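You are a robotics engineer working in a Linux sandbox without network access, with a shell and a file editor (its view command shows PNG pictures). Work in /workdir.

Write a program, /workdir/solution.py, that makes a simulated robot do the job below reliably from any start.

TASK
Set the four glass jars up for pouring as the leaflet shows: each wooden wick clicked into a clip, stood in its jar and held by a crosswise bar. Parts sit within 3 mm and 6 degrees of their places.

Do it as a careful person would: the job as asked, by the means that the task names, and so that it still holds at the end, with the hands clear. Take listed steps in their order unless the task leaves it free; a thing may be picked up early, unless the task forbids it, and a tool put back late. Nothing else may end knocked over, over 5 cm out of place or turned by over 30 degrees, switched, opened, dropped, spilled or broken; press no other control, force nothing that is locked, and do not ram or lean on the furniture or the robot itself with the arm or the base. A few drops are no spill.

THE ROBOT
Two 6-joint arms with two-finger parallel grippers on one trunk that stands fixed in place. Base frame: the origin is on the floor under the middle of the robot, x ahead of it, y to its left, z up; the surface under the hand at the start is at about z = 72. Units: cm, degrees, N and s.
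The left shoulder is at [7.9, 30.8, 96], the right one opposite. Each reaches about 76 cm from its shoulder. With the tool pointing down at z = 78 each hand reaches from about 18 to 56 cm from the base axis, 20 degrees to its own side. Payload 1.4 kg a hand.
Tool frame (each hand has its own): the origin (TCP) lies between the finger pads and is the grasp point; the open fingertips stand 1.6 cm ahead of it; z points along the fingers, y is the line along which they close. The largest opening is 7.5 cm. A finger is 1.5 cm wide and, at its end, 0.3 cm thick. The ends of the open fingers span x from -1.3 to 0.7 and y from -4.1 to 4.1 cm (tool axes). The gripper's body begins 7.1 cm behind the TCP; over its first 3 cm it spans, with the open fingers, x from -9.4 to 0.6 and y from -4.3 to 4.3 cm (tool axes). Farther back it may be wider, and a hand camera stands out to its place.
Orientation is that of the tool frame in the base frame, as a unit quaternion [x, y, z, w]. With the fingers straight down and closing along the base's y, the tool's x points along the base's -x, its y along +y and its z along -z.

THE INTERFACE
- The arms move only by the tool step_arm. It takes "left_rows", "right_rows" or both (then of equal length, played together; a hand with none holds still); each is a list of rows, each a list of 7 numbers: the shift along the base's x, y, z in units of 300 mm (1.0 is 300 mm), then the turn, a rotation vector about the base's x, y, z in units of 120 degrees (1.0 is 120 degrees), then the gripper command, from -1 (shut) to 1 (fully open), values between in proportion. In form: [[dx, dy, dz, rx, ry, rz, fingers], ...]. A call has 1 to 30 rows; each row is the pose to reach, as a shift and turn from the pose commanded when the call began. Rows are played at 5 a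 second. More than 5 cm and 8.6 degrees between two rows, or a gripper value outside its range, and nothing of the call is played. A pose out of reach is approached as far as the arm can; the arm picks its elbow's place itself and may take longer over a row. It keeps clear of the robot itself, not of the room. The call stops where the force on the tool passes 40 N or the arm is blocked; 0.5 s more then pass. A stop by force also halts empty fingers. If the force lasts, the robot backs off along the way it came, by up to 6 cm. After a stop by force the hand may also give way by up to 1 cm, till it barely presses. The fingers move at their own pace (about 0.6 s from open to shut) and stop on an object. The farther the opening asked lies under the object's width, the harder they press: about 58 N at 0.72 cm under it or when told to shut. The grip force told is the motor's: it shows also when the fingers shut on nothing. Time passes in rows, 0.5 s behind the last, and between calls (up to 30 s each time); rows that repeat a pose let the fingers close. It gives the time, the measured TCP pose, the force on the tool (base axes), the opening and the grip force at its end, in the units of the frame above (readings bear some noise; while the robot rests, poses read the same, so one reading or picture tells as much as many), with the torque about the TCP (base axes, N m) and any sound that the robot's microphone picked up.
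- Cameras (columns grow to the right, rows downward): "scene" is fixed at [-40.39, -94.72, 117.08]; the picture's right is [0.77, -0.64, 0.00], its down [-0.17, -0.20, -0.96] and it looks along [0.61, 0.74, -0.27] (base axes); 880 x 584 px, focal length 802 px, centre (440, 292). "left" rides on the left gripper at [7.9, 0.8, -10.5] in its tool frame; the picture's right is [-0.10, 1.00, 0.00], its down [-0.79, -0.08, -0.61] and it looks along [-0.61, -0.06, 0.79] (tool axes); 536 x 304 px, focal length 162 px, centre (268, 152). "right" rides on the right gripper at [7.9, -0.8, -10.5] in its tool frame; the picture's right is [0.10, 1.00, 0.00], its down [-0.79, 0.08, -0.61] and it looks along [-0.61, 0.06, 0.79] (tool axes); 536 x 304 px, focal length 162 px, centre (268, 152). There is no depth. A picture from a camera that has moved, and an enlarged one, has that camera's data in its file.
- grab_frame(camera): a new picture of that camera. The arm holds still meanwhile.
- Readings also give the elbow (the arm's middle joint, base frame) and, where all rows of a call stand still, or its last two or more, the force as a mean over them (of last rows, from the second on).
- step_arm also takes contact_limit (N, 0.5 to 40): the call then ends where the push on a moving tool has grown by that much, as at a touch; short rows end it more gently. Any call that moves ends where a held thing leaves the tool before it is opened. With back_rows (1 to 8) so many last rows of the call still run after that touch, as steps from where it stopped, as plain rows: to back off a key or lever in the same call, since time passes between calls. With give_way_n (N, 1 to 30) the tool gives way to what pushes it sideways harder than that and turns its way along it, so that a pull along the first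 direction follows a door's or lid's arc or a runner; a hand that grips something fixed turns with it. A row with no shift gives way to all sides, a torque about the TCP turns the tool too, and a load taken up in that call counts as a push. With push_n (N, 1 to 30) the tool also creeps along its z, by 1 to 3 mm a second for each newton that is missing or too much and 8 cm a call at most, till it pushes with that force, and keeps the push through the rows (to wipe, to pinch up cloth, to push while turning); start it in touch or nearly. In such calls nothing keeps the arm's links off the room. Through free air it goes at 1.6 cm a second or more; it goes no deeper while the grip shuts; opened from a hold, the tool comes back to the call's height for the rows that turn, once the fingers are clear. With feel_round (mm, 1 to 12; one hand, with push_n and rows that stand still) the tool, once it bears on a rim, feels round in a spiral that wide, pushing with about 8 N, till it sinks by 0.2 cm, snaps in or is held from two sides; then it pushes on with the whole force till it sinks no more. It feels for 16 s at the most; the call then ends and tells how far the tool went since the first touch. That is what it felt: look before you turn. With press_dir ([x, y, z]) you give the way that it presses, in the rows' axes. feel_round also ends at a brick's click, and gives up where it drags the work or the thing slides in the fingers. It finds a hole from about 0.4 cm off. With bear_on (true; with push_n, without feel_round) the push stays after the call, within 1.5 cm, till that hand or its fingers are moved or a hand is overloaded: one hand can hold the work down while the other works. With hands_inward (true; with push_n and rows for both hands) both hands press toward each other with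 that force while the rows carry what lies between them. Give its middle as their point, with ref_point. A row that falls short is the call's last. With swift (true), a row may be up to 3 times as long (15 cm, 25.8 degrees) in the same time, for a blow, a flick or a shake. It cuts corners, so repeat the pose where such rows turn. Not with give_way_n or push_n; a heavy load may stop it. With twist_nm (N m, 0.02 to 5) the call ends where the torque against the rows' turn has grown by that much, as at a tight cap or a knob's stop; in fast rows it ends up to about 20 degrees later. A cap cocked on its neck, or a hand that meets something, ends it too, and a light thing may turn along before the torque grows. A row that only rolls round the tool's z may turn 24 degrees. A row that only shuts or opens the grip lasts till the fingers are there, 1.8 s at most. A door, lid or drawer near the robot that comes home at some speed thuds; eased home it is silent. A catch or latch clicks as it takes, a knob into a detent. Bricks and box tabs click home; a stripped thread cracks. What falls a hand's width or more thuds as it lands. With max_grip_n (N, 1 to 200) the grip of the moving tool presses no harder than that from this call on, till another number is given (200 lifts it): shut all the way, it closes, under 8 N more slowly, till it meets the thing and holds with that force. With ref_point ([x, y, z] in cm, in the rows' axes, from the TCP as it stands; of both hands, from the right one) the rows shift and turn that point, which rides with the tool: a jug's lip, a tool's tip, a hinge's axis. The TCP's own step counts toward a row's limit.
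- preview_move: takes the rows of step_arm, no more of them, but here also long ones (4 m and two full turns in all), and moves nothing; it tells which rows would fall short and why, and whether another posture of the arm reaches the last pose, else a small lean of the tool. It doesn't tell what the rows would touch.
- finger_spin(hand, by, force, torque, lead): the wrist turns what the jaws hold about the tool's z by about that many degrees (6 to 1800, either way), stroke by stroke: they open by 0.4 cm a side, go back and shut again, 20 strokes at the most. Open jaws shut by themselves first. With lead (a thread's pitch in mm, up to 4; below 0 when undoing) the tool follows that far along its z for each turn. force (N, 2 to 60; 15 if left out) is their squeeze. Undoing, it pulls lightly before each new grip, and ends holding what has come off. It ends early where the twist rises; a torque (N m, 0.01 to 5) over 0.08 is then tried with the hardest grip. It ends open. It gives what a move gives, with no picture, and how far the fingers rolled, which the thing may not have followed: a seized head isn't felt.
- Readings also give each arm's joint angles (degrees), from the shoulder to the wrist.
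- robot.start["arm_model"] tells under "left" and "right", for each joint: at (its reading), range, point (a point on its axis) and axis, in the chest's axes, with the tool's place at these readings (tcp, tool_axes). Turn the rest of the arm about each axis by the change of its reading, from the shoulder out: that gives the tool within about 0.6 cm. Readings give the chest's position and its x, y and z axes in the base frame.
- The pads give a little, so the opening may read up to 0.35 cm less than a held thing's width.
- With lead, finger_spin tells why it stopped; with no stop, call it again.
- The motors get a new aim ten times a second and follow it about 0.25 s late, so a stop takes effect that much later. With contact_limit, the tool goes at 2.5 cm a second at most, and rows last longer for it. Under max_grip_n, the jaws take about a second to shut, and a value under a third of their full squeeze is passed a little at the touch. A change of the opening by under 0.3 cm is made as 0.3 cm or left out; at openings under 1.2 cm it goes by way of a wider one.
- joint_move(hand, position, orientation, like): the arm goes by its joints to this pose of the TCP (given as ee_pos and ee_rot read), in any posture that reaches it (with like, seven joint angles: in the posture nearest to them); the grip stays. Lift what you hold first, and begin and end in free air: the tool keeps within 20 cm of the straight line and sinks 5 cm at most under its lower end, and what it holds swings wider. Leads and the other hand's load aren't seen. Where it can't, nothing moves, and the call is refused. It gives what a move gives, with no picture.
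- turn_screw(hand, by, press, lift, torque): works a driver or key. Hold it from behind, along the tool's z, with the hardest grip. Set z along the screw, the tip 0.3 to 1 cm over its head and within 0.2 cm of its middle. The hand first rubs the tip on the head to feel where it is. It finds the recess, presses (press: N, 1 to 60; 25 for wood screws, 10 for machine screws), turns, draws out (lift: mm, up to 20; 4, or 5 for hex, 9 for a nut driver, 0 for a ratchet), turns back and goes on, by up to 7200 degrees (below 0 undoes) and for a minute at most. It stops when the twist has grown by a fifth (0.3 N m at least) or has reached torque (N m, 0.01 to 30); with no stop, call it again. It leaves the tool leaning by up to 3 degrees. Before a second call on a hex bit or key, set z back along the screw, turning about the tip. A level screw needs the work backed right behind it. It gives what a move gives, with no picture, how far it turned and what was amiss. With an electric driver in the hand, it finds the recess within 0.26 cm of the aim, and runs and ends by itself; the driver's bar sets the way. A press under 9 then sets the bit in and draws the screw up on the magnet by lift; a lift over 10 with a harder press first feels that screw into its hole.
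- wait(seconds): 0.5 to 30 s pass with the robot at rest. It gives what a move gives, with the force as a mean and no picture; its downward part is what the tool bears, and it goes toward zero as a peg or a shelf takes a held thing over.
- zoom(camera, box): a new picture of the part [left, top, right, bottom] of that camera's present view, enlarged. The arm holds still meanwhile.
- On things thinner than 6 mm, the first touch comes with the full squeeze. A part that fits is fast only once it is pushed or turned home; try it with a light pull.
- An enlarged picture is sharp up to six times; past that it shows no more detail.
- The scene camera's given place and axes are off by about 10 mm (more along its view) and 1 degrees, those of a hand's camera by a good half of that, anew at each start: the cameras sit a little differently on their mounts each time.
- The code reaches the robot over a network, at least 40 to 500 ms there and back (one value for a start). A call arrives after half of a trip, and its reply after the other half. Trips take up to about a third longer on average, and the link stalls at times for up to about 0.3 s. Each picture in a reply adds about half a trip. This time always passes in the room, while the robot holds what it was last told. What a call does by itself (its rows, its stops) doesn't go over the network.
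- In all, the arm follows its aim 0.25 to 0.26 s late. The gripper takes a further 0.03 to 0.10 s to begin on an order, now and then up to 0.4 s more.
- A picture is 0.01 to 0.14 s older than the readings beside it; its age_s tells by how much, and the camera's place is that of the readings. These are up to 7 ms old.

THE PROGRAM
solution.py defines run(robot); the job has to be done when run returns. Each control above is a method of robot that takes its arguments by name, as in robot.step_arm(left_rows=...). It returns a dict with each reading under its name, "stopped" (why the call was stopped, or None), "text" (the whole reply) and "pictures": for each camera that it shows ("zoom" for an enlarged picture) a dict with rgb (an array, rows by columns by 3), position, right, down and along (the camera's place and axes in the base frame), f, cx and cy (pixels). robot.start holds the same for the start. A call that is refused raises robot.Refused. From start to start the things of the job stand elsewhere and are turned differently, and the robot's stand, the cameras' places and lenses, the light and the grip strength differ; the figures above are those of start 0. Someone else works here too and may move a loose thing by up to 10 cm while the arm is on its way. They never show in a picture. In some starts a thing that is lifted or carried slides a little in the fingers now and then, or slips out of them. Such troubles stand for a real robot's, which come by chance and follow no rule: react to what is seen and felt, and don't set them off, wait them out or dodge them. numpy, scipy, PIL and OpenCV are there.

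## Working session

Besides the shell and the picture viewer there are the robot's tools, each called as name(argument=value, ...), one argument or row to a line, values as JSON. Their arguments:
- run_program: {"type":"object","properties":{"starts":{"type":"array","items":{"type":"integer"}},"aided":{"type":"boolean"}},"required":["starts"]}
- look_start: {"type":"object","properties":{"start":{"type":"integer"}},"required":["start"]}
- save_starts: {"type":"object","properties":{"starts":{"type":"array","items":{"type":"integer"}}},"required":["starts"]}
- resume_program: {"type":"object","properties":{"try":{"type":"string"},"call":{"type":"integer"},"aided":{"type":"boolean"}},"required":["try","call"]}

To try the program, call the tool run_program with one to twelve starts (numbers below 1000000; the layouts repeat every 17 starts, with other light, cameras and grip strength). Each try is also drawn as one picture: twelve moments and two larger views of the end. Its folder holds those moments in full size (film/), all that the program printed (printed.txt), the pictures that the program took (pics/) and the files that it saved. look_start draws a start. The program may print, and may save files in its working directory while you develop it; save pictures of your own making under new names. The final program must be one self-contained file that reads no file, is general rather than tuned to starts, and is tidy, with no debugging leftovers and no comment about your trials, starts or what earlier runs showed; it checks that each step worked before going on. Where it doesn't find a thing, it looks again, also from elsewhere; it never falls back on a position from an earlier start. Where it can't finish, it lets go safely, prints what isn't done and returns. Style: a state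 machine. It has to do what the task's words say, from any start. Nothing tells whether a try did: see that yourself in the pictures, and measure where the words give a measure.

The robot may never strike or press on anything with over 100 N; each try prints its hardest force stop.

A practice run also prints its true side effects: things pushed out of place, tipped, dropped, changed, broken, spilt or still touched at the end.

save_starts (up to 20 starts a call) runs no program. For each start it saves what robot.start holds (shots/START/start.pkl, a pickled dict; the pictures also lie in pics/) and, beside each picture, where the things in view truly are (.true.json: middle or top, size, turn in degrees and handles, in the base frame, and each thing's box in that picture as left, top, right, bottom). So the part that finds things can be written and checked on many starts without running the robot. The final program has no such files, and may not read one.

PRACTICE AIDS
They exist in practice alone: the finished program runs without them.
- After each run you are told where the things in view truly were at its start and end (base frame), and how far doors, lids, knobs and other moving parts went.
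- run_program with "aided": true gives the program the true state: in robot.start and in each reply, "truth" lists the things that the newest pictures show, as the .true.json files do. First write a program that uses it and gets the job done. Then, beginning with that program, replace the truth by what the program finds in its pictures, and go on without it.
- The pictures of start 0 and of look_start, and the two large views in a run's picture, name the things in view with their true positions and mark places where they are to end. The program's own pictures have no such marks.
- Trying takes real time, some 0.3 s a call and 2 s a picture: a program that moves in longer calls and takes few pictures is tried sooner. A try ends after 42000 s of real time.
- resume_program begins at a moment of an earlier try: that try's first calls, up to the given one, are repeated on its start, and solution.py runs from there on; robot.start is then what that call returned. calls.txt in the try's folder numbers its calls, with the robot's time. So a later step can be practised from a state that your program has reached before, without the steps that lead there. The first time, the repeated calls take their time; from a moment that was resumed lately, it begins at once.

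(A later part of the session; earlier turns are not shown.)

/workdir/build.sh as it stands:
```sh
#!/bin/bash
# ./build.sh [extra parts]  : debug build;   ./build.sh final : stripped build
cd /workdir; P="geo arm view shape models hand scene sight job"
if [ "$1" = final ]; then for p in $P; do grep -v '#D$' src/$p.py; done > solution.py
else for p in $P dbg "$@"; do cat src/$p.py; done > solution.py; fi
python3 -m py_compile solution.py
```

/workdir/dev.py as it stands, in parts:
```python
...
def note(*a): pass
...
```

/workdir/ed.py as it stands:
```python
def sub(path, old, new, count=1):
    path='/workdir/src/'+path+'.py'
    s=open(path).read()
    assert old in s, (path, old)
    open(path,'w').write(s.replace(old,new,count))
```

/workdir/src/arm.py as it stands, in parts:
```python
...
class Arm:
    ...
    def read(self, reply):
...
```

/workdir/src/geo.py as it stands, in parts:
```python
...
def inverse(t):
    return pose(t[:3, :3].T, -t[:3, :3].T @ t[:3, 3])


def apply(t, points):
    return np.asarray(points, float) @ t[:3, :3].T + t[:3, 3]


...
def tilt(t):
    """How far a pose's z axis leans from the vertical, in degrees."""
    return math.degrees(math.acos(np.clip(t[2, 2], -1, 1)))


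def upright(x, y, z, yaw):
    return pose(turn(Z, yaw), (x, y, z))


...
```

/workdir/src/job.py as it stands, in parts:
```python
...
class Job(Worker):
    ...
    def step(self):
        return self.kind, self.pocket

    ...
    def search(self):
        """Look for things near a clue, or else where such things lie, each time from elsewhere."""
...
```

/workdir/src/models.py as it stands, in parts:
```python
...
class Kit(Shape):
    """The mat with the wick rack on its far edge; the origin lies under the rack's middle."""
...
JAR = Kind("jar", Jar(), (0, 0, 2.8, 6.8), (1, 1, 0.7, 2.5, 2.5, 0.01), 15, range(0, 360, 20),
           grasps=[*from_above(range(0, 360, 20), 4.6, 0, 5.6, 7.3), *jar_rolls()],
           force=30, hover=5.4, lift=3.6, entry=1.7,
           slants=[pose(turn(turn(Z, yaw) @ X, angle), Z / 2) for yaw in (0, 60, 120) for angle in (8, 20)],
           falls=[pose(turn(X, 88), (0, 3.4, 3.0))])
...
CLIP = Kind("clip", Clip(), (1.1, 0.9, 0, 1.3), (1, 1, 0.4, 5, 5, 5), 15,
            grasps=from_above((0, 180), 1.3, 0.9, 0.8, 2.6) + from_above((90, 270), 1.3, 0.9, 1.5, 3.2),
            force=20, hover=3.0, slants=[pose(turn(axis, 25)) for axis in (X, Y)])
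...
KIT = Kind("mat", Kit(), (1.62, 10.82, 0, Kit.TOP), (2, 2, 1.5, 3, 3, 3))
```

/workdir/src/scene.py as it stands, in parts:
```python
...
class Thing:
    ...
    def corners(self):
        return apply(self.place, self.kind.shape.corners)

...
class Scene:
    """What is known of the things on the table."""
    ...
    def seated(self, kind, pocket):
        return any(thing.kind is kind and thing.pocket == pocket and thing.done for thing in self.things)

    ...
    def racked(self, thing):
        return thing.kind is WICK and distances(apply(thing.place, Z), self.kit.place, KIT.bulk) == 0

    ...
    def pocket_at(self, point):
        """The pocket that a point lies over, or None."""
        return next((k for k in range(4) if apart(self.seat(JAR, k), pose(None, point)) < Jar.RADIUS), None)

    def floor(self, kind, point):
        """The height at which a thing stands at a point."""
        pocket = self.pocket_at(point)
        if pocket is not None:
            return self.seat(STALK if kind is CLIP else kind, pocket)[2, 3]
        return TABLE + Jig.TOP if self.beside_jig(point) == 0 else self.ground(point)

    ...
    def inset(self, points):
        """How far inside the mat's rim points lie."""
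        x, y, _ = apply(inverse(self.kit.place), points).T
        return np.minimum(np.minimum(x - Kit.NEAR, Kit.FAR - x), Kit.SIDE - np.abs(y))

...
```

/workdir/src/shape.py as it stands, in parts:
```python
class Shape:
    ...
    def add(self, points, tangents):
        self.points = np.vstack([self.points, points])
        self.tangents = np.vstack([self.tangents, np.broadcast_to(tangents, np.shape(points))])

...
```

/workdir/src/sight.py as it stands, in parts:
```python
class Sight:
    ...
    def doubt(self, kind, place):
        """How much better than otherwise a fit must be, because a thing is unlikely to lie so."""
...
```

```bash
cd /workdir && python3 - <<'EOF'
from dev import *
import re
# inset of the clips as entered by the first scan, per layout
for d in sorted(glob.glob('runs/04[12]_*'))+sorted(glob.glob('runs/040_*')):
    if not os.path.exists(d+'/dbg.txt'): continue
    log=open(d+'/dbg.txt').read(); m=re.search(r'after (.*)',log)
    if not m: continue
    aft=[np.array([float(x) for x in m.split()]) for m in re.findall(r'\[([^\[\]]*)\]',m.group(1))]
    sc=Scene(); sc.kit=Thing(KIT,upright(*aft[1][:3],aft[1][5]))
    P=[(float(s),np.array([float(x) for x in p.split()])) for s,p in re.findall(r'scan clip (\S+) \[(.*)\]',log)]
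    s=int(d.split('start')[1])
    print(s%17,d[5:],' '.join('%.1f(%.2f,t%.0f)'%(sc.inset(p[:3]),sc_,np.hypot(*p[3:5])) for sc_,p in P[:5]), 'fetch clips:',len(re.findall(r'chosen \d \w+ clip ',log)))
EOF
```

```text
8 041_start110 7.1(0.72,t1) 1.2(0.68,t2) 8.2(0.64,t3) -3.9(0.61,t0) fetch clips: 0
12 041_start114 -3.2(0.61,t2) 8.1(0.61,t1) 3.2(0.60,t1) 5.7(0.59,t1) fetch clips: 0
1 041_start120 2.0(0.81,t0) 9.0(0.78,t0) 6.0(0.74,t1) -1.6(0.68,t0) fetch clips: 0
2 041_start121 3.0(0.74,t0) 7.6(0.73,t0) 7.6(0.70,t0) -4.4(0.66,t0) fetch clips: 0
3 041_start122 5.8(0.69,t0) 7.9(0.68,t1) -1.9(0.67,t0) 4.5(0.64,t0) fetch clips: 0
4 041_start123 1.9(0.78,t0) 7.6(0.75,t0) 7.5(0.72,t0) 2.1(0.71,t0) fetch clips: 0
5 041_start124 1.6(0.77,t0) 4.5(0.74,t0) 7.0(0.72,t0) -2.3(0.69,t0) fetch clips: 0
6 041_start125 1.1(0.78,t0) 7.6(0.75,t0) -3.6(0.70,t0) 9.2(0.67,t0) fetch clips: 0
7 041_start126 -1.6(0.74,t0) 3.0(0.74,t0) 7.6(0.72,t0) 7.6(0.72,t0) fetch clips: 0
8 041_start127 7.0(0.71,t2) 8.5(0.64,t3) 1.4(0.64,t2) -3.9(0.60,t0) fetch clips: 0
9 042_start128 5.8(0.67,t2) 3.1(0.64,t0) -3.0(0.62,t0) 7.6(0.57,t0) fetch clips: 0
10 042_start129 3.0(0.72,t0) 7.6(0.71,t0) 5.2(0.71,t0) -0.7(0.68,t22) fetch clips: 1
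11 042_start130 2.3(0.68,t1) 5.1(0.67,t1) 7.5(0.66,t0) 7.5(0.64,t0) fetch clips: 0
12 042_start131 5.2(0.69,t0) 7.6(0.67,t0) 3.0(0.66,t0) -3.8(0.61,t0) fetch clips: 0
13 042_start132 3.1(0.70,t0) 3.0(0.68,t0) 7.6(0.68,t0) 7.6(0.67,t0) fetch clips: 0
14 042_start133 9.3(0.71,t2) 1.2(0.69,t1) -2.4(0.67,t0) 8.1(0.65,t1) fetch clips: 0
15 042_start134 1.8(0.70,t0) -3.8(0.68,t0) 5.6(0.68,t1) 8.4(0.66,t1) fetch clips: 0
16 042_start135 3.3(0.75,t0) 7.6(0.71,t0) 7.6(0.67,t0) 3.1(0.67,t0) fetch clips: 0
0 042_start136 3.2(0.64,t2) 3.3(0.63,t2) 7.9(0.59,t2) 8.0(0.58,t1) 3.1(0.62,t1) fetch clips: 0
1 042_start137 6.7(0.75,t0) 2.1(0.74,t0) 9.0(0.72,t0) -1.7(0.66,t0) fetch clips: 0
2 042_start138 3.1(0.74,t0) 7.6(0.71,t0) 7.6(0.70,t0) -4.5(0.69,t0) fetch clips: 0
3 042_start139 5.7(0.76,t0) 7.5(0.74,t0) 4.5(0.73,t0) -2.0(0.70,t0) fetch clips: 0
6 040_start108 1.0(0.73,t0) 7.5(0.68,t0) -3.6(0.68,t0) 9.5(0.64,t1) fetch clips: 0
7 040_start109 3.0(0.71,t0) 7.6(0.71,t0) -1.6(0.69,t0) 7.6(0.68,t0) fetch clips: 0
8 040_start110 7.1(0.71,t1) 1.2(0.68,t2) 7.9(0.67,t1) -3.9(0.63,t0) -18.9(0.59,t0) fetch clips: 0
9 040_start111 5.8(0.73,t1) 3.0(0.71,t0) 7.9(0.69,t1) -2.9(0.66,t0) fetch clips: 0
10 040_start112 -0.6(0.73,t22) 3.1(0.72,t0) 7.6(0.69,t0) 5.2(0.67,t0) fetch clips: 1
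11 040_start113 2.3(0.65,t1) 7.9(0.65,t1) 5.1(0.62,t0) 7.9(0.61,t1) fetch clips: 0
12 040_start114 3.1(0.61,t0) 5.7(0.60,t2) 8.1(0.60,t1) -3.9(0.57,t0) -15.7(0.58,t0) fetch clips: 0
13 040_start115 3.0(0.70,t0) 7.6(0.69,t0) 7.6(0.68,t0) 3.1(0.67,t0) fetch clips: 0
14 040_start116 9.3(0.73,t2) 1.1(0.72,t1) -2.4(0.70,t0) 7.6(0.69,t0) fetch clips: 0
15 040_start117 1.8(0.78,t0) -3.9(0.74,t0) 4.8(0.72,t4) 8.3(0.69,t0) -10.2(0.63,t0) fetch clips: 0
16 040_start118 3.3(0.74,t0) 7.6(0.69,t0) 7.6(0.68,t0) 3.1(0.68,t0) fetch clips: 0
0 040_start119 3.3(0.63,t2) 3.1(0.62,t3) 8.2(0.61,t2) 8.2(0.59,t3) fetch clips: 0
```

```bash
cd /workdir && python3 - <<'EOF'
from ed import sub
sub('sight','''            for rest in [np.eye(4), *kind.falls]:
''','''            for rest in [np.eye(4), *(kind.slants if kind is CLIP else kind.falls)]:
''')
sub('sight','''        fits = [fit for fit in fits if fit.score > 0.56 + self.doubt(kind, fit.place)]
''','''        fits = [fit for fit in fits if fit.score > 0.56 + self.doubt(kind, fit.place)]
''')
sub('sight','''        """How much better than otherwise a fit must be, because a thing is unlikely to lie so."""
        scene, thing = self.scene, Thing(kind, place)
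        if kind is CLIP and scene.pocket_at(thing.middle) is not None:
            return math.inf
        afloat = abs(thing.corners[:, 2].min() - scene.floor(kind, thing.middle)) > 1.6
        outside = not Kit.NEAR - 3 < apply(inverse(scene.kit.place), thing.middle)[0] < (12 if kind is JAR else 4)
        return 0.06 * (afloat + 2 * outside + sum(np.linalg.norm(thing.middle - void) < 1.5 for void in scene.voids))
''','''        """How much better than otherwise a fit must be, by how likely a thing is to lie so."""
        scene, thing = self.scene, Thing(kind, place)
        if kind is CLIP and scene.pocket_at(thing.middle) is not None:
            return math.inf
        afloat = abs(thing.corners[:, 2].min() - scene.floor(kind, thing.middle)) > 1.6
        outside = not Kit.NEAR - 3 < apply(inverse(scene.kit.place), thing.middle)[0] < (12 if kind is JAR else 4)
        refuted = sum(np.linalg.norm(thing.middle - void) < 1.5 for void in scene.voids)
        on_rim = kind is CLIP and -1.3 < scene.inset(thing.middle) < 0
        return 0.06 * (afloat + 2 * outside + refuted) + on_rim * (0.04 if tilt(place) < 12 else -0.04)
''')
sub('job','''    PATIENCE = 16   # so many rounds are given to one step
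''','''    PATIENCE = 16   # so many rounds, and as many searches, are given to one step
''')
sub('job','''        self.rounds, self.searches = Counter(), Counter()
''','''        self.rounds, self.searches, self.skipped = Counter(), Counter(), set()
''')
sub('job','''        hopeless = [pocket for (_, pocket), rounds in self.rounds.items() if rounds > self.PATIENCE]
        todo = [step for step in self.STEPS if not scene.seated(*step) and step[1] not in hopeless]
        if not todo:
            return self.finish if self.reviewed else self.review
        self.kind, self.pocket = todo[0]
        self.rounds[self.step] += 1
        if self.kind is JAR''','''        todo = [step for step in self.STEPS if not scene.seated(*step) and step[1] not in self.skipped]
        if not todo:
            return self.finish if self.reviewed else self.review
        self.kind, self.pocket = todo[0]
        if self.rounds[self.step] >= self.PATIENCE:
            return self.skip
        if self.kind is JAR''')
sub('job','''                self.hand = hand
                note('chosen',''','''                self.hand = hand
                self.rounds[self.step] += 1
                note('chosen',''')
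sub('job','''                return self.pull if scene.racked(self.thing) else self.fetch
        return self.search
''','''                return self.pull if scene.racked(self.thing) else self.fetch
        return self.search if self.searches[self.step] < self.PATIENCE else self.skip

    def skip(self):
        """Leave a pocket at which the work does not get on."""
        self.skipped.add(self.pocket)
        return self.choose
''')
sub('job','''        if math.isinf(cost):
            self.rounds[self.step] += 1
            return self.search
''','''        if math.isinf(cost):
            return self.search if self.searches[self.step] < self.PATIENCE else self.put_back
''')
EOF
./build.sh; sed -i 's/^    t=time.time(); fits=S.spot(sh,CLIP,np.eye(4)).*/    for rest in [np.eye(4),*CLIP.slants]: t=time.time(); fits=S.spot(sh,CLIP,rest); print("   spot %.1fs"%(time.time()-t),[(round(float(f.score),2),pz(f.place)[:2].round(1).tolist(),round(tilt(f.place))) for f in fits if f.place[1,3]<-33])/' t146b.py; python3 t146b.py 044_start146 | grep -E "survey|spot"; for r in 042_start129 040_start112; do python3 t146b.py $r | grep -E "survey|spot"; done
```

```text
survey 9 [ 42.66 -24.18  72.  ]
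   spot 2.6s []
   spot 4.4s []
   spot 4.5s [(0.6, [48.7, -35.8], 24)]
survey 249 [ 42.66 -24.45  72.  ]
   spot 1.1s []
   spot 2.1s []
   spot 2.2s [(0.61, [48.4, -35.8], 24), (0.61, [48.5, -35.9], 24)]
survey 270 [ 44.16 -21.85  72.  ]
   spot 1.6s []
   spot 2.6s []
   spot 2.6s [(0.59, [48.8, -35.7], 24)]
survey 291 [ 40.66 -20.98  72.  ]
   spot 1.3s []
   spot 2.2s []
   spot 2.0s [(0.59, [48.6, -35.6], 24)]
survey 312 [ 38.66 -24.45  72.  ]
   spot 1.6s []
   spot 3.1s []
   spot 2.5s [(0.59, [48.8, -35.9], 23), (0.59, [48.7, -35.8], 24)]
survey 333 [ 40.66 -27.91  72.  ]
   spot 1.5s [(0.61, [49.2, -36.2], 22), (0.61, [49.2, -36.2], 22)]
   spot 2.2s [(0.61, [49.1, -36.2], 23), (0.61, [49.1, -36.2], 23)]
   spot 2.4s [(0.63, [48.6, -36.0], 24)]
survey 9 [ 42.42 -24.45  72.  ]
   spot 1.1s []
   spot 2.7s [(0.69, [49.1, -36.3], 24)]
   spot 2.8s [(0.68, [49.1, -36.3], 24)]
survey 230 [ 42.76 -24.52  72.  ]
   spot 1.5s [(0.68, [49.1, -36.3], 23)]
   spot 2.6s [(0.68, [49.1, -36.3], 23)]
   spot 2.9s [(0.67, [49.1, -36.3], 24), (0.67, [49.1, -36.3], 24)]
survey 9 [ 42.47 -24.45  72.  ]
   spot 1.4s [(0.73, [49.0, -36.2], 22)]
   spot 3.4s [(0.73, [49.1, -36.3], 21)]
   spot 3.0s [(0.72, [49.0, -36.2], 24)]
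```

run_program(
  starts=[146,163,180,197],
)

```text
start 146: the program ran to its end; ended at 931 s after 752 calls; force stops 0; side effects: none; picture: runs/045_start146/film.png
truly, at the start (base frame, cm): pouring jig middle [47.1, 8.1, 73.4], turned -89.0 degrees; glass jar middle [41.9, 43.6, 75.8], turned -90.0 degrees; wick clip middle [48.0, -16.4, 73.4], turned 0.0 degrees; centring bar middle [33.6, -13.0, 72.9], turned -118.0 degrees; glass jar middle [41.9, 34.4, 75.8], turned -90.0 degrees; wick clip middle [48.0, -21.8, 73.4], turned 0.0 degrees; centring bar middle [39.7, -21.8, 73.6], turned 0.0 degrees; glass jar middle [51.1, 34.4, 75.8], turned -90.0 degrees; wick clip middle [50.4, -28.2, 73.4], turned 146.0 degrees; centring bar middle [39.7, -27.2, 73.6], turned 0.0 degrees; glass jar middle [51.1, 43.6, 75.8], turned -90.0 degrees; wick clip middle [49.0, -36.6, 73.1], turned 82.0 degrees; centring bar middle [38.9, -37.9, 73.2], turned -165.0 degrees; wooden wick middle [54.0, -16.3, 77.5], turned 0.0 degrees; wooden wick middle [54.0, -21.9, 77.5], turned 0.0 degrees; wooden wick middle [54.0, -27.1, 77.5], turned 0.0 degrees
truly, at the end (base frame, cm): pouring jig middle [47.1, 8.1, 73.4], turned -89.0 degrees; glass jar middle [46.9, 20.4, 76.4], turned -69.0 degrees; wick clip middle [47.1, 20.3, 74.1], turned -180.0 degrees; centring bar middle [47.0, 20.3, 79.9], turned 1.0 degrees; glass jar middle [47.1, 4.0, 76.4], turned -109.0 degrees; wick clip middle [47.2, 12.2, 74.1], turned -180.0 degrees; centring bar middle [47.0, 12.2, 79.9], turned -179.0 degrees; glass jar middle [47.2, -4.3, 76.4], turned -130.0 degrees; wick clip middle [47.2, 4.1, 74.1], turned -177.0 degrees; centring bar middle [47.2, -4.2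, 79.9], turned 1.0 degrees; glass jar middle [47.0, 12.2, 76.4], turned -89.0 degrees; wick clip middle [47.3, -4.1, 74.2], turned -179.0 degrees; centring bar middle [47.1, 4.0, 79.9], turned -177.0 degrees; wooden wick middle [47.1, 20.3, 78.4], turned -180.0 degrees; wooden wick middle [47.2, 12.2, 78.4], turned -180.0 degrees; wooden wick middle [47.2, 4.1, 78.4], turned 3.0 degrees
the clipped wick does not come down on the table
all four jars are set up

start 163: the program ran to its end; ended at 831 s after 715 calls; force stops 0; side effects: none; picture: runs/045_start163/film.png
truly, at the start (base frame, cm): pouring jig middle [47.1, 8.1, 73.4], turned -89.0 degrees; glass jar middle [41.9, 43.6, 75.8], turned -90.0 degrees; wick clip middle [48.0, -16.4, 73.4], turned 0.0 degrees; centring bar middle [33.6, -13.0, 72.9], turned -118.0 degrees; glass jar middle [41.9, 34.4, 75.8], turned -90.0 degrees; wick clip middle [48.0, -21.8, 73.4], turned 0.0 degrees; centring bar middle [39.7, -21.8, 73.6], turned 0.0 degrees; glass jar middle [51.1, 34.4, 75.8], turned -90.0 degrees; wick clip middle [50.4, -28.2, 73.4], turned 146.0 degrees; centring bar middle [39.7, -27.2, 73.6], turned 0.0 degrees; glass jar middle [51.1, 43.6, 75.8], turned -90.0 degrees; wick clip middle [49.0, -36.6, 73.1], turned 82.0 degrees; centring bar middle [38.9, -37.9, 73.2], turned -165.0 degrees; wooden wick middle [54.0, -16.3, 77.5], turned 0.0 degrees; wooden wick middle [54.0, -21.9, 77.5], turned 0.0 degrees; wooden wick middle [54.0, -27.1, 77.5], turned 0.0 degrees
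truly, at the end (base frame, cm): pouring jig middle [47.1, 8.1, 73.4], turned -89.0 degrees; glass jar middle [47.0, 20.5, 76.4], turned -69.0 degrees; wick clip middle [47.0, 20.4, 74.1], turned 0.0 degrees; centring bar middle [47.0, 20.4, 79.9], turned 0.0 degrees; glass jar middle [47.1, 4.0, 76.4], turned -109.0 degrees; wick clip middle [47.1, 12.1, 74.1], turned 0.0 degrees; centring bar middle [47.1, 12.2, 79.9], turned -180.0 degrees; glass jar middle [47.3, -4.3, 76.4], turned -129.0 degrees; wick clip middle [47.1, 4.0, 74.1], turned -179.0 degrees; centring bar middle [47.3, -4.2, 79.9], turned 2.0 degrees; glass jar middle [47.0, 12.2, 76.4], turned -150.0 degrees; wick clip middle [47.4, -4.2, 74.1], turned -176.0 degrees; centring bar middle [47.1, 3.9, 79.9], turned -179.0 degrees; wooden wick middle [47.0, 20.4, 78.4], turned 0.0 degrees; wooden wick middle [47.1, 12.1, 78.4], turned 0.0 degrees; wooden wick middle [47.1, 4.0, 78.4], turned 1.0 degrees
all four jars are set up

start 180: the program ran to its end; ended at 803 s after 683 calls; force stops 0; side effects: none; picture: runs/045_start180/film.png
truly, at the start (base frame, cm): pouring jig middle [47.1, 8.1, 73.4], turned -89.0 degrees; glass jar middle [41.9, 43.6, 75.8], turned -90.0 degrees; wick clip middle [48.0, -16.4, 73.4], turned 0.0 degrees; centring bar middle [33.6, -13.0, 72.9], turned -118.0 degrees; glass jar middle [41.9, 34.4, 75.8], turned -90.0 degrees; wick clip middle [48.0, -21.8, 73.4], turned 0.0 degrees; centring bar middle [39.7, -21.8, 73.6], turned 0.0 degrees; glass jar middle [51.1, 34.4, 75.8], turned -90.0 degrees; wick clip middle [50.4, -28.2, 73.4], turned 146.0 degrees; centring bar middle [39.7, -27.2, 73.6], turned 0.0 degrees; glass jar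 middle [51.1, 43.6, 75.8], turned -90.0 degrees; wick clip middle [49.0, -36.6, 73.1], turned 82.0 degrees; centring bar middle [38.9, -37.9, 73.2], turned -165.0 degrees; wooden wick middle [54.0, -16.3, 77.5], turned 0.0 degrees; wooden wick middle [54.0, -21.9, 77.5], turned 0.0 degrees; wooden wick middle [54.0, -27.1, 77.5], turned 0.0 degrees
truly, at the end (base frame, cm): pouring jig middle [47.1, 8.1, 73.4], turned -89.0 degrees; glass jar middle [47.0, 20.4, 76.4], turned -129.0 degrees; wick clip middle [47.0, 20.4, 74.1], turned 0.0 degrees; centring bar middle [47.0, 20.3, 79.9], turned 1.0 degrees; glass jar middle [47.2, 3.9, 76.4], turned -109.0 degrees; wick clip middle [47.0, 12.1, 74.1], turned 0.0 degrees; centring bar middle [47.1, 12.1, 79.9], turned -179.0 degrees; glass jar middle [47.3, -4.2, 76.4], turned -130.0 degrees; wick clip middle [47.2, 4.1, 74.1], turned -179.0 degrees; centring bar middle [47.3, -4.1, 79.9], turned 0.0 degrees; glass jar middle [47.0, 12.2, 76.4], turned -130.0 degrees; wick clip middle [47.3, -4.1, 74.1], turned -180.0 degrees; centring bar middle [47.2, 4.0, 79.9], turned -180.0 degrees; wooden wick middle [47.0, 20.4, 78.4], turned 0.0 degrees; wooden wick middle [47.0, 12.1, 78.4], turned 0.0 degrees; wooden wick middle [47.2, 4.1, 78.4], turned 1.0 degrees
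all four jars are set up

start 197: the program ran to its end; ended at 958 s after 697 calls; force stops 0; side effects: none; picture: runs/045_start197/film.png
truly, at the start (base frame, cm): pouring jig middle [47.1, 8.1, 73.4], turned -89.0 degrees; glass jar middle [41.9, 43.6, 75.8], turned -90.0 degrees; wick clip middle [48.0, -16.4, 73.4], turned 0.0 degrees; centring bar middle [33.6, -13.0, 72.9], turned -118.0 degrees; glass jar middle [41.9, 34.4, 75.8], turned -90.0 degrees; wick clip middle [48.0, -21.8, 73.4], turned 0.0 degrees; centring bar middle [39.7, -21.8, 73.6], turned 0.0 degrees; glass jar middle [51.1, 34.4, 75.8], turned -90.0 degrees; wick clip middle [50.4, -28.2, 73.4], turned 146.0 degrees; centring bar middle [39.7, -27.2, 73.6], turned 0.0 degrees; glass jar middle [51.1, 43.6, 75.8], turned -90.0 degrees; wick clip middle [49.0, -36.6, 73.1], turned 82.0 degrees; centring bar middle [38.9, -37.9, 73.2], turned -165.0 degrees; wooden wick middle [54.0, -16.3, 77.5], turned 0.0 degrees; wooden wick middle [54.0, -21.9, 77.5], turned 0.0 degrees; wooden wick middle [54.0, -27.1, 77.5], turned 0.0 degrees
truly, at the end (base frame, cm): pouring jig middle [47.1, 8.1, 73.4], turned -89.0 degrees; glass jar middle [47.1, 20.4, 76.4], turned -69.0 degrees; wick clip middle [46.9, 20.4, 74.1], turned 2.0 degrees; centring bar middle [47.1, 20.3, 79.9], turned 0.0 degrees; glass jar middle [47.2, 3.9, 76.4], turned -109.0 degrees; wick clip middle [47.1, 12.1, 74.1], turned 0.0 degrees; centring bar middle [47.0, 12.1, 79.9], turned 180.0 degrees; glass jar middle [47.2, -4.3, 76.4], turned -131.0 degrees; wick clip middle [47.3, 3.9, 74.1], turned -179.0 degrees; centring bar middle [47.2, -4.4, 79.9], turned -1.0 degrees; glass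 jar middle [47.0, 12.2, 76.4], turned -130.0 degrees; wick clip middle [47.3, -4.4, 74.1], turned 179.0 degrees; centring bar middle [47.2, 3.9, 79.9], turned -179.0 degrees; wooden wick middle [46.9, 20.4, 78.4], turned 0.0 degrees; wooden wick middle [47.1, 12.1, 78.4], turned 0.0 degrees; wooden wick middle [47.3, 3.9, 78.4], turned 1.0 degrees
all four jars are set up
```

```bash
cd /workdir; for d in runs/045_*; do echo $d $(grep -c "== search" $d/dbg.txt) $(grep -c TROUBLE $d/dbg.txt); grep -E "scan clip|chosen . .* clip \[|TROUBLE" $d/dbg.txt | cut -c1-150; done; cat res.py | head -30; python3 res.py 045; grep -n -B22 "does not come down" runs/045_start146/dbg.txt | cut -c1-210
```

```text
runs/045_start146 4 1
[10 c21] scan clip 0.67 [ 47.78 -21.78  73.62   1.23  -0.61   0.82]
[10 c21] scan clip 0.66 [ 50.12 -28.02  73.67  -0.37  -0.42 145.92]
[10 c21] scan clip 0.65 [ 47.79 -16.51  73.58   1.05  -0.66   0.14]
[10 c21] scan clip 0.6 [ 48.73 -35.77  73.67  23.6   -1.54 -97.47]
[116 c220] TROUBLE the clipped wick does not come down on the table
[233 c472] chosen 3 right clip [ 48.73 -35.77  73.67  23.6   -1.54 -97.47] lean 20.0
runs/045_start163 4 0
[10 c21] scan clip 0.7 [ 49.81 -28.08  73.62   0.46   0.73 145.53]
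[10 c21] scan clip 0.7 [ 47.88 -16.34  72.8    0.12   0.   179.83]
[10 c21] scan clip 0.67 [ 48.79 -36.2   72.68  21.82  -1.09 -99.62]
[10 c21] scan clip 0.66 [ 47.86 -21.76  72.8    0.08  -0.   179.94]
[221 c434] chosen 3 right clip [ 48.79 -36.2   72.68  21.82  -1.09 -99.62] lean 20.0
runs/045_start180 4 0
[10 c21] scan clip 0.74 [ 50.35 -28.18  72.8   -0.01  -0.02 145.88]
[10 c21] scan clip 0.73 [ 47.99 -16.36  72.8    0.09   0.     0.22]
[10 c21] scan clip 0.72 [ 47.98 -21.77  72.8    0.07   0.01  -0.15]
[10 c21] scan clip 0.7 [ 48.99 -36.26  72.57  22.29  -1.21 -99.54]
[209 c406] chosen 3 right clip [ 48.99 -36.26  72.57  22.29  -1.21 -99.54] lean 20.0
runs/045_start197 4 0
[10 c21] scan clip 0.65 [ 47.85 -16.28  72.8    0.09  -0.01  -0.  ]
[10 c21] scan clip 0.65 [ 49.83 -28.02  73.58   0.1    0.31 145.49]
[10 c21] scan clip 0.65 [ 47.51 -21.76  73.6    1.24   1.1    0.13]
[10 c21] scan clip 0.64 [ 48.81 -36.14  72.71  21.57  -1.35 -99.57]
[217 c423] chosen 3 right clip [ 48.81 -36.14  72.71  21.57  -1.35 -99.57] lean 20.0
import sys,re,glob,numpy as np
np.set_printoptions(precision=2,suppress=True,linewidth=200)
for run in sys.argv[1:]:
  for d in sorted(glob.glob(f'runs/{run}*')):
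    last={}; 
    for l in open(d+'/dbg.txt'):
        m=re.search(r'RESULT (jar|clipped wick|bar) (\d) \[(.*?)\] (\S+) (\S+) (\w+)',l)
        if m: last.setdefault((m[1][0],int(m[2])),[]).append((np.array([float(x) for x in m[3].split()]),float(m[5]),m[6]))
    print(d[5:])
    for k in 'jcb':
        print('  ',k,' | '.join(' '.join('%.2f%s'%(np.hypot(*v[0][:2]),'' if v[2]=='True' else '!') for v in last.get((k,p),[])) for p in range(4)))
045_start146
   j 0.13 | 0.09 | 0.04 | 0.10
   c 0.13 0.12 0.14 0.10 | 0.06 0.04 0.04 0.03 | 0.14 0.14 0.08 0.08 | 0.02 0.05 0.08 0.07
   b 0.13 0.13 | 0.04 0.02 | 0.10 0.09 | 0.09 0.08
045_start163
   j 0.08 | 0.06 | 0.02 | 0.09
   c 0.04 0.06 0.06 0.05 | 0.09 0.10 0.09 0.10 | 0.01 0.02 0.08 0.07 | 0.08 0.07 0.12 0.16
   b 0.06 0.04 | 0.04 0.03 | 0.09 0.11 | 0.07 0.11
045_start180
   j 0.04 | 0.13 | 0.08 | 0.04
   c 0.03 0.04 0.03 0.04 | 0.11 0.11 0.11 0.10 | 0.07 0.09 0.10 0.11 | 0.08 0.08 0.12 0.11
   b 0.05 0.03 | 0.09 0.10 | 0.06 0.07 | 0.13 0.13
045_start197
   j 0.11 | 0.02 | 0.09 | 0.10
   c 0.08 0.10 0.07 0.08 | 0.06 0.06 0.06 0.06 | 0.11 0.10 0.11 0.09 | 0.02 0.04 0.15 0.16
   b 0.13 0.11 | 0.12 0.13 | 0.05 0.02 | 0.15 0.16
326-[107 c206]   miss [-0.    0.13  0.15 -0.53  0.15  0.13] [-1. -1. -1.  1. -1. -1.] [ 0.12 -0.   -0.13] [-0.8 -0.3 -0.9]
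327-[107 c207]   miss [ 0.05  0.22  0.03 -0.08  0.17  0.11] [ 0. -1. -1.  1. -1. -1.] [-0.02 -0.01 -0.17] [3.1 1.3 0.8]
328-[107 c207] == deliver 248.0
329-[108 c208] load clipped wick 0.67 255 [-0.08 -0.    0.06  0.01  0.2   0.31] in hand [ 0.07 -0.03  0.01 -0.28 -0.21 -0.5 ] width 0.0
330-[109 c209] clip on clipped wick 0.66 [ 0.02  0.    0.    0.16 -0.18  0.74]
331-[110 c210] load clipped wick 0.67 253 [-0.03  0.    0.06 -0.01  0.03  0.02] in hand [ 0.08 -0.03 -0.05 -0.27 -0.18 -0.52] width 0.0
332-[110 c210] seating inf
333-[110 c210] relaying 0.32
334-[110 c210] == set_down 248.0
335-[110 c210] travel right [ 34.6   -3.9   83.48   9.55 -16.92  29.7 ] height 86.48 q [ 43.  25. 108.  28.  94.  11.]
336-[110 c211]   miss [ 0.05 -0.17  0.73  0.37 -0.18 -0.13] [ 1.  1.  1. -1. -1. -1.] [-0.48 -0.34 -0.23] [-3.5 -2.1 -1.6]
337-[111 c212] anchor right jig 0.6 209 [-0.    0.29  0.17 -0.78  0.49 -0.53] fix [-0.01  0.06  0.2  -0.69  0.72  0.82]
338-[112 c213] load clipped wick 0.68 253 [-0.01 -0.    0.03  0.01  0.07  0.05] in hand [ 0.08 -0.03 -0.09 -0.33 -0.13 -0.56] width 0.0
339-[112 c214]   miss [ 0.01 -0.19  0.19  0.14  0.   -0.03] [-1.  1.  1. -1. -1. -1.] [-0.1  -0.09  0.03] [-0.9 -1.1 -0.8]
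340-[113 c215] anchor right jig 0.6 197 [ 0.03  0.02 -0.02 -0.08  0.27  0.07] fix [-0.01  0.35  0.38  0.23  1.13  1.25]
341-[113 c215] steer 0.5 [-0.38 -0.33]
342-[113 c216]   trim [-0.38 -0.33] [-0.   -0.94] [ 0.1   0.03 -0.04 -1.04  0.07  0.  ] -1.25
343-[114 c217] anchor right jig 0.6 195 [-0.01 -0.    0.05 -0.03  0.07 -0.2 ] fix [0.02 0.36 0.35 0.49 0.99 1.22]
344-[114 c217] steer 0.07 [-0.01  0.07]
345-[115 c219] anchor right jig 0.61 193 [ 0.07  0.    0.11  0.06  0.07 -0.03] fix [0.01 0.36 0.4  0.57 1.04 1.41]
346-[116 c220] load clipped wick 0.65 253 [ 0.01  0.    0.01 -0.02  0.11 -0.03] in hand [ 0.07 -0.03 -0.09 -0.35 -0.02 -0.52] width 0.0
347-[116 c220] landed [ 0.24  0.31  0.56  0.28  0.01 -0.07] [-5. -5.  7.]
348:[116 c220] TROUBLE the clipped wick does not come down on the table
```

```bash
cd /workdir && cat runs/043_start144/printed.txt; ls runs/043_start144 runs/043_start144/film | head -40; head -5 runs/043_start144/calls.txt; grep -n -i -E "stop|force" runs/043_start144/calls.txt | head; ls runs/043_start144/pics | wc -l;  ls runs/043_start144/pics | head -8
```

```text
the right arm stopped in row 8 (right hand): the force on the tool passed its limit at 40 N (the readings are from after the stop); the commanded pose is now the measured one
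all four jars are set up
runs/043_start144:
calls.txt
film
film.png
pics
printed.txt
solution.py

runs/043_start144/film:
00_0s.png
01_44s.png
02_82s.png
03_108s.png
04_157s.png
05_224s.png
06_318s.png
07_442s.png
08_608s.png
09_711s.png
10_837s.png
11_948s.png
1 2.8 s step_arm
2 2.9 s grab_frame
3 3.7 s zoom
4 3.8 s zoom
5 3.9 s zoom
786
000_left.json
000_left.png
000_right.json
000_right.png
000_scene.json
000_scene.png
002_left.json
002_left.png
```

```bash
cd /workdir && cat src/arm.py src/hand.py
```

```text
class Trouble(Exception):
    """A step did not come out as it should."""


class Slip(Trouble):
    """The held thing has left the fingers."""


class Astray(Trouble):
    """The jig or the mat is not seen where it was."""

    def __init__(self, base):
        super().__init__(f"the {base.kind.name} is not seen where it was")
        self.base = base


class Arm:
    """One arm. Its soft joints stick, so every move is led by the joints' friction."""
    LEADS = np.radians([[0.38, 0.8, 0.8, 0.5, 0.8, 0.75], [-0.36, -1.9, -0.75, -0.95, -0.7, -0.76]])
    STIFFNESS = np.array([80.0, 80.0, 80.0, 40.0, 10.0, 10.0])
    LEAST = np.radians([0.03, 0.05, 0.05, 0.05, 0.05, 0.1])
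    BACK, STRAIGHT = math.radians(0.6), math.radians(30)
    ROW = np.repeat([30, math.radians(120)], 3)
    FULL = 7.5

    def __init__(self, robot, side):
        self.robot, self.side = robot, side
        self.chain = Chain(robot.start, side)
        self.leads, self.wrist_lead = self.LEADS.copy(), math.radians(-1.1)
        self.offset, self.twist = np.zeros(3), np.zeros(3)
        self.read(robot.start)
        self.aim_q, self.adrift = self.q.copy(), False
        self.opening, self.heard = self.FULL, ""

    def read(self, reply):
        side = self.side
        seen = pose(Rotation.from_quat(reply[side + "_ee_rot"]).as_matrix(), reply[side + "_ee_pos"])
        q = np.radians(reply[side + "_joint angles"])[Chain.USED]
        tool, jacobian, _ = self.chain.state(q)
        weight = np.array([1 / 0.012] * 3 + [1 / 0.0008] * 3)
        a = np.vstack([jacobian * weight[:, None], np.eye(6) / 0.0006])
        self.q = q + np.linalg.lstsq(a, np.r_[gap(tool, seen) * weight, np.zeros(6)], rcond=None)[0]
        self.width = reply[side + "_width"]
        self.force = np.array(reply[side + "_contact_force"], float)  #D

    def fix(self, q):
        """How far the true pose of the tool lies from the one that the angles q tell."""
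        return np.r_[self.offset, self.chain.state(q)[1][3:, 3:] @ self.twist]

    def place_at(self, q):
        return moved(self.chain.forward(q), self.fix(q))

    @property
    def place(self):
        return self.place_at(self.q)

    @property
    def told(self):
        """The pose of the tool by the motors alone."""
        return self.chain.forward(self.q)

    def mend(self, place):
        """The tool is now known to stand at this pose."""
        tool, jacobian, _ = self.chain.state(self.q)
        step = gap(tool, place)
        self.offset, self.twist = step[:3], np.linalg.solve(jacobian[3:, 3:], step[3:])

    def solve(self, goal, q=None):
        if q is None:
            q = self.chain.solve(goal, Chain.REST)[0]
            q[2] = max(q[2], 1.5 * self.STRAIGHT)
        return self.chain.solve(moved(goal, -self.fix(q)), q)

    def reachable(self, goal):
        """The goal, drawn in toward the shoulder if the elbow would have to go straight for it."""
        inward = pose(None, 0.3 * unit((self.chain.points[0] - goal[:3, 3]) * (1, 1, 0)))
        for _ in range(50):
            if self.solve(goal)[0][2] > self.STRAIGHT:
                break
            goal = inward @ goal
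        return goal

    def halve(self, first, last):
        """Joint angles from first to last, in steps that are short enough for a row."""
        step = gap(self.chain.forward(first), self.chain.forward(last))
        if np.linalg.norm(step[:3]) < 4.7 and np.linalg.norm(step[3:]) < 0.14:
            return [last]
        return self.halve(first, (first + last) / 2) + self.halve((first + last) / 2, last)

    def rejoin(self):
        """After a move that fell short the robot's aim is not known: name one where the arm stands."""
        self.aim_q = self.q + self.lead(0)
        aim, like = self.chain.forward(self.aim_q), np.zeros(7)
        like[Chain.USED] = np.degrees(self.q)
        with suppress(self.robot.Refused):
            self.read(self.robot.joint_move(hand=self.side, position=aim[:3, 3].tolist(), like=like.tolist(),
                                            orientation=Rotation.from_matrix(aim[:3, :3]).as_quat().tolist()))
            self.adrift = False

    def play(self, aims, opening=None, **options):
        """Play a list of joint aims, one a row."""
        if self.adrift:
            self.rejoin()
        self.opening = self.opening if opening is None else opening
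        grip = np.clip(2 * self.opening / self.FULL - 1, -1, 1)
        steps = [q for ends in zip([self.aim_q] + aims, aims) for q in self.halve(*ends)]
        for first in range(0, len(steps), 30):
            origin, batch = self.chain.forward(self.aim_q), steps[first:first + 30]
            rows = [[*gap(origin, self.chain.forward(q)) / self.ROW, grip] for q in batch]
            reply = self.robot.step_arm(**{self.side + "_rows": np.array(rows).tolist()}, **options)
            self.read(reply)
            self.heard += str(reply.get("heard") or "")
            self.aim_q = self.q.copy() if reply["stopped"] else batch[-1]
            if reply["stopped"]:
                trouble = Slip if "left the tool" in reply["stopped"] else Trouble
                raise trouble(f"the {self.side} arm {reply['stopped']}")
            if "out of reach" in reply["text"]:
                self.adrift = True
                raise Trouble(f"the {self.side} arm fell short of its aim")

    def line(self, goals, speed):
        """Joint angles, one set a row, along straight lines through the goals."""
        path, first = [], self.q
        for goal in map(self.reachable, goals):
            last = self.solve(goal, self.solve(goal)[0])[0]
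            start = self.place_at(first)
            way = goal[:3, 3] - start[:3, 3]
            length = max(np.linalg.norm(way), np.abs(last - first).max() * 22)
            count = max(2, math.ceil(length / speed * 6.5))
            for s in np.arange(1, count + 1) / count:
                s = 0.5 * s + 0.5 * s * s * (3 - 2 * s)
                q = first + (last - first) * s
                path.append(self.solve(pose(self.place_at(q)[:3, :3], start[:3, 3] + way * s), q)[0])
            first = last
        return path

    def lead(self, push):
        """How far the aims must lie off the joints to move them that way; 0 leaves a joint slack."""
        return self.leads.mean(0) + push * (self.leads[0] - self.leads[1]) / 2

    def learn(self, push, miss):
        for row, way in zip(self.leads, (1, -1)):
            row -= np.clip(miss, -0.008, 0.008) * np.where(push == way, 0.45, 0.1 * np.abs(push))
        self.leads = np.clip(self.leads, self.LEADS - 0.025, self.LEADS + 0.025)

    def follow(self, path, opening=None, free=True):
        """Lead the sticking joints along a path and leave them slack at its end; learn from free moves."""
        path = np.array([self.q] + list(path))
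        push, aims, mark = np.zeros(6), [], path[0].copy()
        for i in range(1, len(path)):
            ahead = path[min(i + 1, len(path) - 1)] - mark
            going = np.abs(ahead) > self.LEAST
            push = np.where(going, np.sign(ahead), push)
            mark = np.where(going, path[i], mark)
            if i == 1:
                aims.append(path[0] + self.lead(0.8 * push))
            aims.append(path[i] + self.lead(push))
        self.play(aims + [aims[-1], path[-1] + self.lead(0)], opening)
        note('  miss', np.degrees(self.q - path[-1]), push, gap(self.place_at(path[-1]), self.place)[:3], self.force)  #D
        if free:
            self.learn(push, self.q - path[-1])

    def go(self, *goals, speed=6.0, **options):
        self.follow(self.line(goals, speed), **options)

    def motions(self, point):
        """How a point that rides with the tool moves with each joint."""
        tool, jacobian, _ = self.chain.state(self.q)
        return jacobian[:3] + np.cross(jacobian[3:].T, tool[:3, :3] @ point).T

    def miss(self, point, target, landing):
        """How far a point of the tool lies beside the target: now, or once the shoulder has lowered it."""
        way = apply(self.place, point) - target
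        arc = self.motions(point)[:, 1]
        return (way - arc * way[2] / arc[2] * landing)[:2]

    def trim(self, point, target, within, landing, room=True):
        """Bring a point of the tool over the target by the base joint and the wrist, which move finest.

        The wrist jumps as it breaks loose, so if there is room it backs off first and comes in from the same side.
        """
        base, wrist = np.eye(6)[[0, 3]]
        extra = 0.0
        for _ in range(4):
            motions, error = self.motions(point), self.miss(point, target, landing)
            if np.linalg.norm(error) < within:
                return
            flat = (motions[:2] - np.outer(motions[:2, 1], motions[2]) / motions[2, 1] * landing)[:, [0, 3]]
            steps = -np.linalg.solve(flat, error)
            swing, bend = steps * (np.abs(steps) * np.linalg.norm(flat, axis=0) > 0.6 * within)
            start, goal, way = self.q, self.q + swing * base + bend * wrist, np.sign(swing) * base
            if not room:
                way, bend = way + np.sign(bend) * wrist, 0.0
            extra *= extra * swing > 0
            back = start + self.lead(0.8 * way)
            if bend and bend > -self.BACK:
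                back += wrist * (bend + self.BACK + self.lead(1.5)[3] - self.lead(0)[3])
            aim = goal + self.lead(way) + extra * base + bool(bend) * wrist * (self.wrist_lead - self.lead(0))
            self.play([back, back, aim, aim, goal + self.lead(0)])
            self.wrist_lead -= bool(bend) * 0.5 * np.clip(self.q[3] - goal[3], -0.007, 0.007)
            extra += np.sign(swing) * math.radians(0.08) * (abs(self.q[0] - start[0]) < 0.3 * abs(swing))
            note('  trim', error, np.degrees([swing, bend]), np.degrees(self.q - start), np.degrees(self.wrist_lead))  #D

    def land(self, point, height, force=2.0):
        """Lower a point of the tool to a height by the shoulder alone, and on with a light force."""
        sink, shoulder = -self.motions(point)[2, 1], np.eye(6)[1]
        angle = max(apply(self.place, point)[2] - height, 0.0) / sink + sink / 100 / self.STIFFNESS[1] * force
        parts = np.linspace(0, angle, 3 + int(angle / 0.006))
        aims = [self.q + self.lead(shoulder) + shoulder * part for part in parts]
        self.play(aims + aims[-1:])

    def bear(self, q, point, forces):
        """Press a point of the tool down, with one force a row. Only the shoulder is led; the rest stick."""
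        each = -self.motions(point)[2] / 100 / self.STIFFNESS
        self.play([q + each * force + self.lead(np.eye(6)[1]) for force in forces])

    def relax(self):
        self.play([self.q + self.lead(0)] * 2)

    def grip(self, opening, rows=4, **options):
        self.play([self.aim_q] * rows, opening, **options)


class Hand(Arm):
    """An arm with its camera, and the thing that it holds (load) by a grasp, at a pose in the tool frame (held)."""
    WRIST = (-4.3, 0.0, -24.0)

    def __init__(self, robot, side):
        super().__init__(robot, side)
        self.wide = View(robot.start["pictures"][side])
        self.mount = inverse(self.place) @ self.wide.eye
        self.shoulder = np.r_[self.chain.points[0, :2], self.chain.points[1, 2]]
        self.load, self.grasp, self.held = None, None, None

    def look(self, points=None, margin=1.0, hide=()):
        """A picture, enlarged so that it just holds the points, without the gripper and the bodies to hide."""
        eye = self.place @ self.mount
        if points is None:
            picture = self.robot.grab_frame(camera=self.side)["pictures"][self.side]
        else:
            self.wide.eye, size = eye, self.wide.size
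            pixels = self.wide.project(points).reshape(-1, 2)
            pad = margin * float(self.wide.scale(np.reshape(points, (-1, 3)).mean(0)))
            low, high = np.clip(pixels.min(0) - pad, 0, size), np.clip(pixels.max(0) + pad, 0, size)
            half = size / 2 * np.clip(np.max((high - low) / size), 1 / 6, 1)
            middle = np.clip((low + high) / 2, half, size - half)
            box = np.r_[middle - half, middle + half].tolist()
            picture = self.robot.zoom(camera=self.side, box=box)["pictures"]["zoom"]
        view = View(picture, eye)
        if hide is not None:
            for corners in [apply(self.place, block) for block in gripper_blocks(self.width)] + list(hide):
                view.hide(corners)
        return view

    def calibrate(self):
        """Find how the camera sits on the hand from the outlines of the open fingers: roughly, then closely."""
        told, pivot = self.mount, pose(None, self.mount[:3, 3])
        shape, spread = Fingers(self.width, pivot[:3, 3]), (0.7,) * 6
        whole, aside = self.look(hide=None), np.linspace(-1.2, 1.2, 5)
        whole.eye = told
        fits = [track([whole], shape, pivot, spread, (8,), pose(None, told[:3, :3] @ (x, y, z)) @ pivot)
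                for x in aside for y in aside for z in range(-4, 5)]
        fits = sorted(fits, key=lambda fit: -fit.score)[:5]
        fit = best([track([whole], shape, pivot, spread, (5, 3, 2), fit.place) for fit in fits])
        note('rough calibration', self.side, fit.score, deg(gap(pivot, fit.place)))  #D
        self.mount = pivot @ inverse(fit.place) @ told
        views = [self.look(apply(self.place @ pivot, shape.points), 1.0, None)]
        views += [self.look(apply(self.place, (-0.5, side * self.width / 2, 0.0)), 3.2, None) for side in (-1, 1)]
        for view in views:
            view.eye = told
        fit = track(views[:1], shape, pivot, spread, (4, 2), fit.place)
        fit = track(views, shape, pivot, spread, (4, 2, 2), fit.place)
        note('calibrate', self.side, fit.score, deg(gap(pivot, fit.place)))  #D
        self.mount = pivot @ inverse(fit.place) @ told if fit.score > 0.5 else told
        return fit.score > 0.5

    def level(self, seen, height):
        """A thing seen at this pose stands upright at this height: mend the hand's pose. Gives the thing's."""
        before = self.place
        after = pose(rot(np.cross(seen[:3, 2], Z)) @ before[:3, :3], before[:3, 3])
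        thing = after @ inverse(before) @ seen
        self.mend(raised(after, height - thing[2, 3]))
        return upright(*thing[:2, 3], height, heading(thing))

    def squared(self):
        """The held pose without what flat pads rule out: it can only slide and turn in their plane."""
        square = inverse(self.grasp.tool)
        return moved(square, gap(square, self.held) * (1, 0, 1, 0, 1, 0))

    def correct(self, way):
        """The load lies so far from where it was thought to lie."""
        self.held = inverse(self.place) @ pose(None, way) @ self.carried

    def ground(self, height):
        """The load rests at this height, so it lies that much nearer or farther along the line of sight."""
        foot, eye = self.carried[:3, 3], (self.place @ self.mount)[:3, 3]
        self.correct((eye - foot) * (height - foot[2]) / (eye[2] - foot[2]))

    @property
    def gripping(self):
        """Whether the fingers stand as far apart as they do on the load."""
        return abs(self.width - self.grasp.width) < 0.5

    @property
    def carried(self):
        """The pose of the load."""
        return self.place @ self.held

    @property
    def hold(self):
        """The grasp as it has come out."""
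        return replace(self.grasp, tool=inverse(self.held))

    def bringing(self, place):
        """The pose of the tool that puts the load at this pose."""
        return place @ inverse(self.held)

    def bearing(self, place):
        return math.degrees(math.atan2(*(place[:2, 3] - self.shoulder[:2])[::-1]))

    def aside(self, place):
        """How far a pose of the tool is turned from the way that the arm points."""
        return abs(wrap(heading(place) + 180 - self.bearing(place)))

    def stretch(self, place):
        """How far the wrist lies from the shoulder at a pose of the tool."""
        return float(np.linalg.norm(apply(place, self.WRIST) - self.shoulder))

    def strain(self, place):
        """How awkward a pose of the tool is for the arm; infinite if it is out of reach."""
        if self.stretch(place) > 54:
            return math.inf
        q, left = self.chain.solve(place, Chain.REST)
        room = np.degrees(np.minimum(q - self.chain.limits[:, 0], self.chain.limits[:, 1] - q))
        if left > 0.05 or room.min() < 5 or room[2] < 28:
            return math.inf
        return float(np.sum((np.maximum(np.array([25, 25, 64, 25, 25, 25]) - room, 0) / 18) ** 2))
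```

```bash
cd /workdir && python3 - <<'EOF'
import re,json,glob,numpy as np
L=[l.split() for l in open('runs/043_start144/calls.txt')]
print(L[100:104])
P={int(f.split('/')[-1][:3]):f for f in glob.glob('runs/043_start144/pics/*.json') if 'true' not in f}
k=sorted(P)[5]; print(open(P[k]).read()[:900])
EOF
ls runs/043_start144/pics | sed -n 100,130p | tr '\n' ' '
```

```text
[['101', '118.7', 's', 'zoom'], ['102', '119.2', 's', 'zoom'], ['103', '119.3', 's', 'zoom'], ['104', '119.4', 's', 'zoom']]
{"position": [25.17, 30.73, 110.41], "right": [0.0887, 0.9961, 0.0055], "down": [0.7805, -0.073, 0.6209], "along": [0.6188, -0.0508, -0.7839], "f": 162.5, "cx": 268.0, "cy": 152.0, "age_s": 0.053}
090_zoom.png 091_zoom.json 091_zoom.png 093_zoom.json 093_zoom.png 099_zoom.json 099_zoom.png 105_zoom.json 105_zoom.png 109_zoom.json 109_zoom.png 110_zoom.json 110_zoom.png 115_zoom.json 115_zoom.png 116_zoom.json 116_zoom.png 118_zoom.json 118_zoom.png 119_zoom.json 119_zoom.png 120_zoom.json 120_zoom.png 121_zoom.json 121_zoom.png 122_zoom.json 122_zoom.png 123_zoom.json 123_zoom.png 126_zoom.json 126_zoom.png 
```

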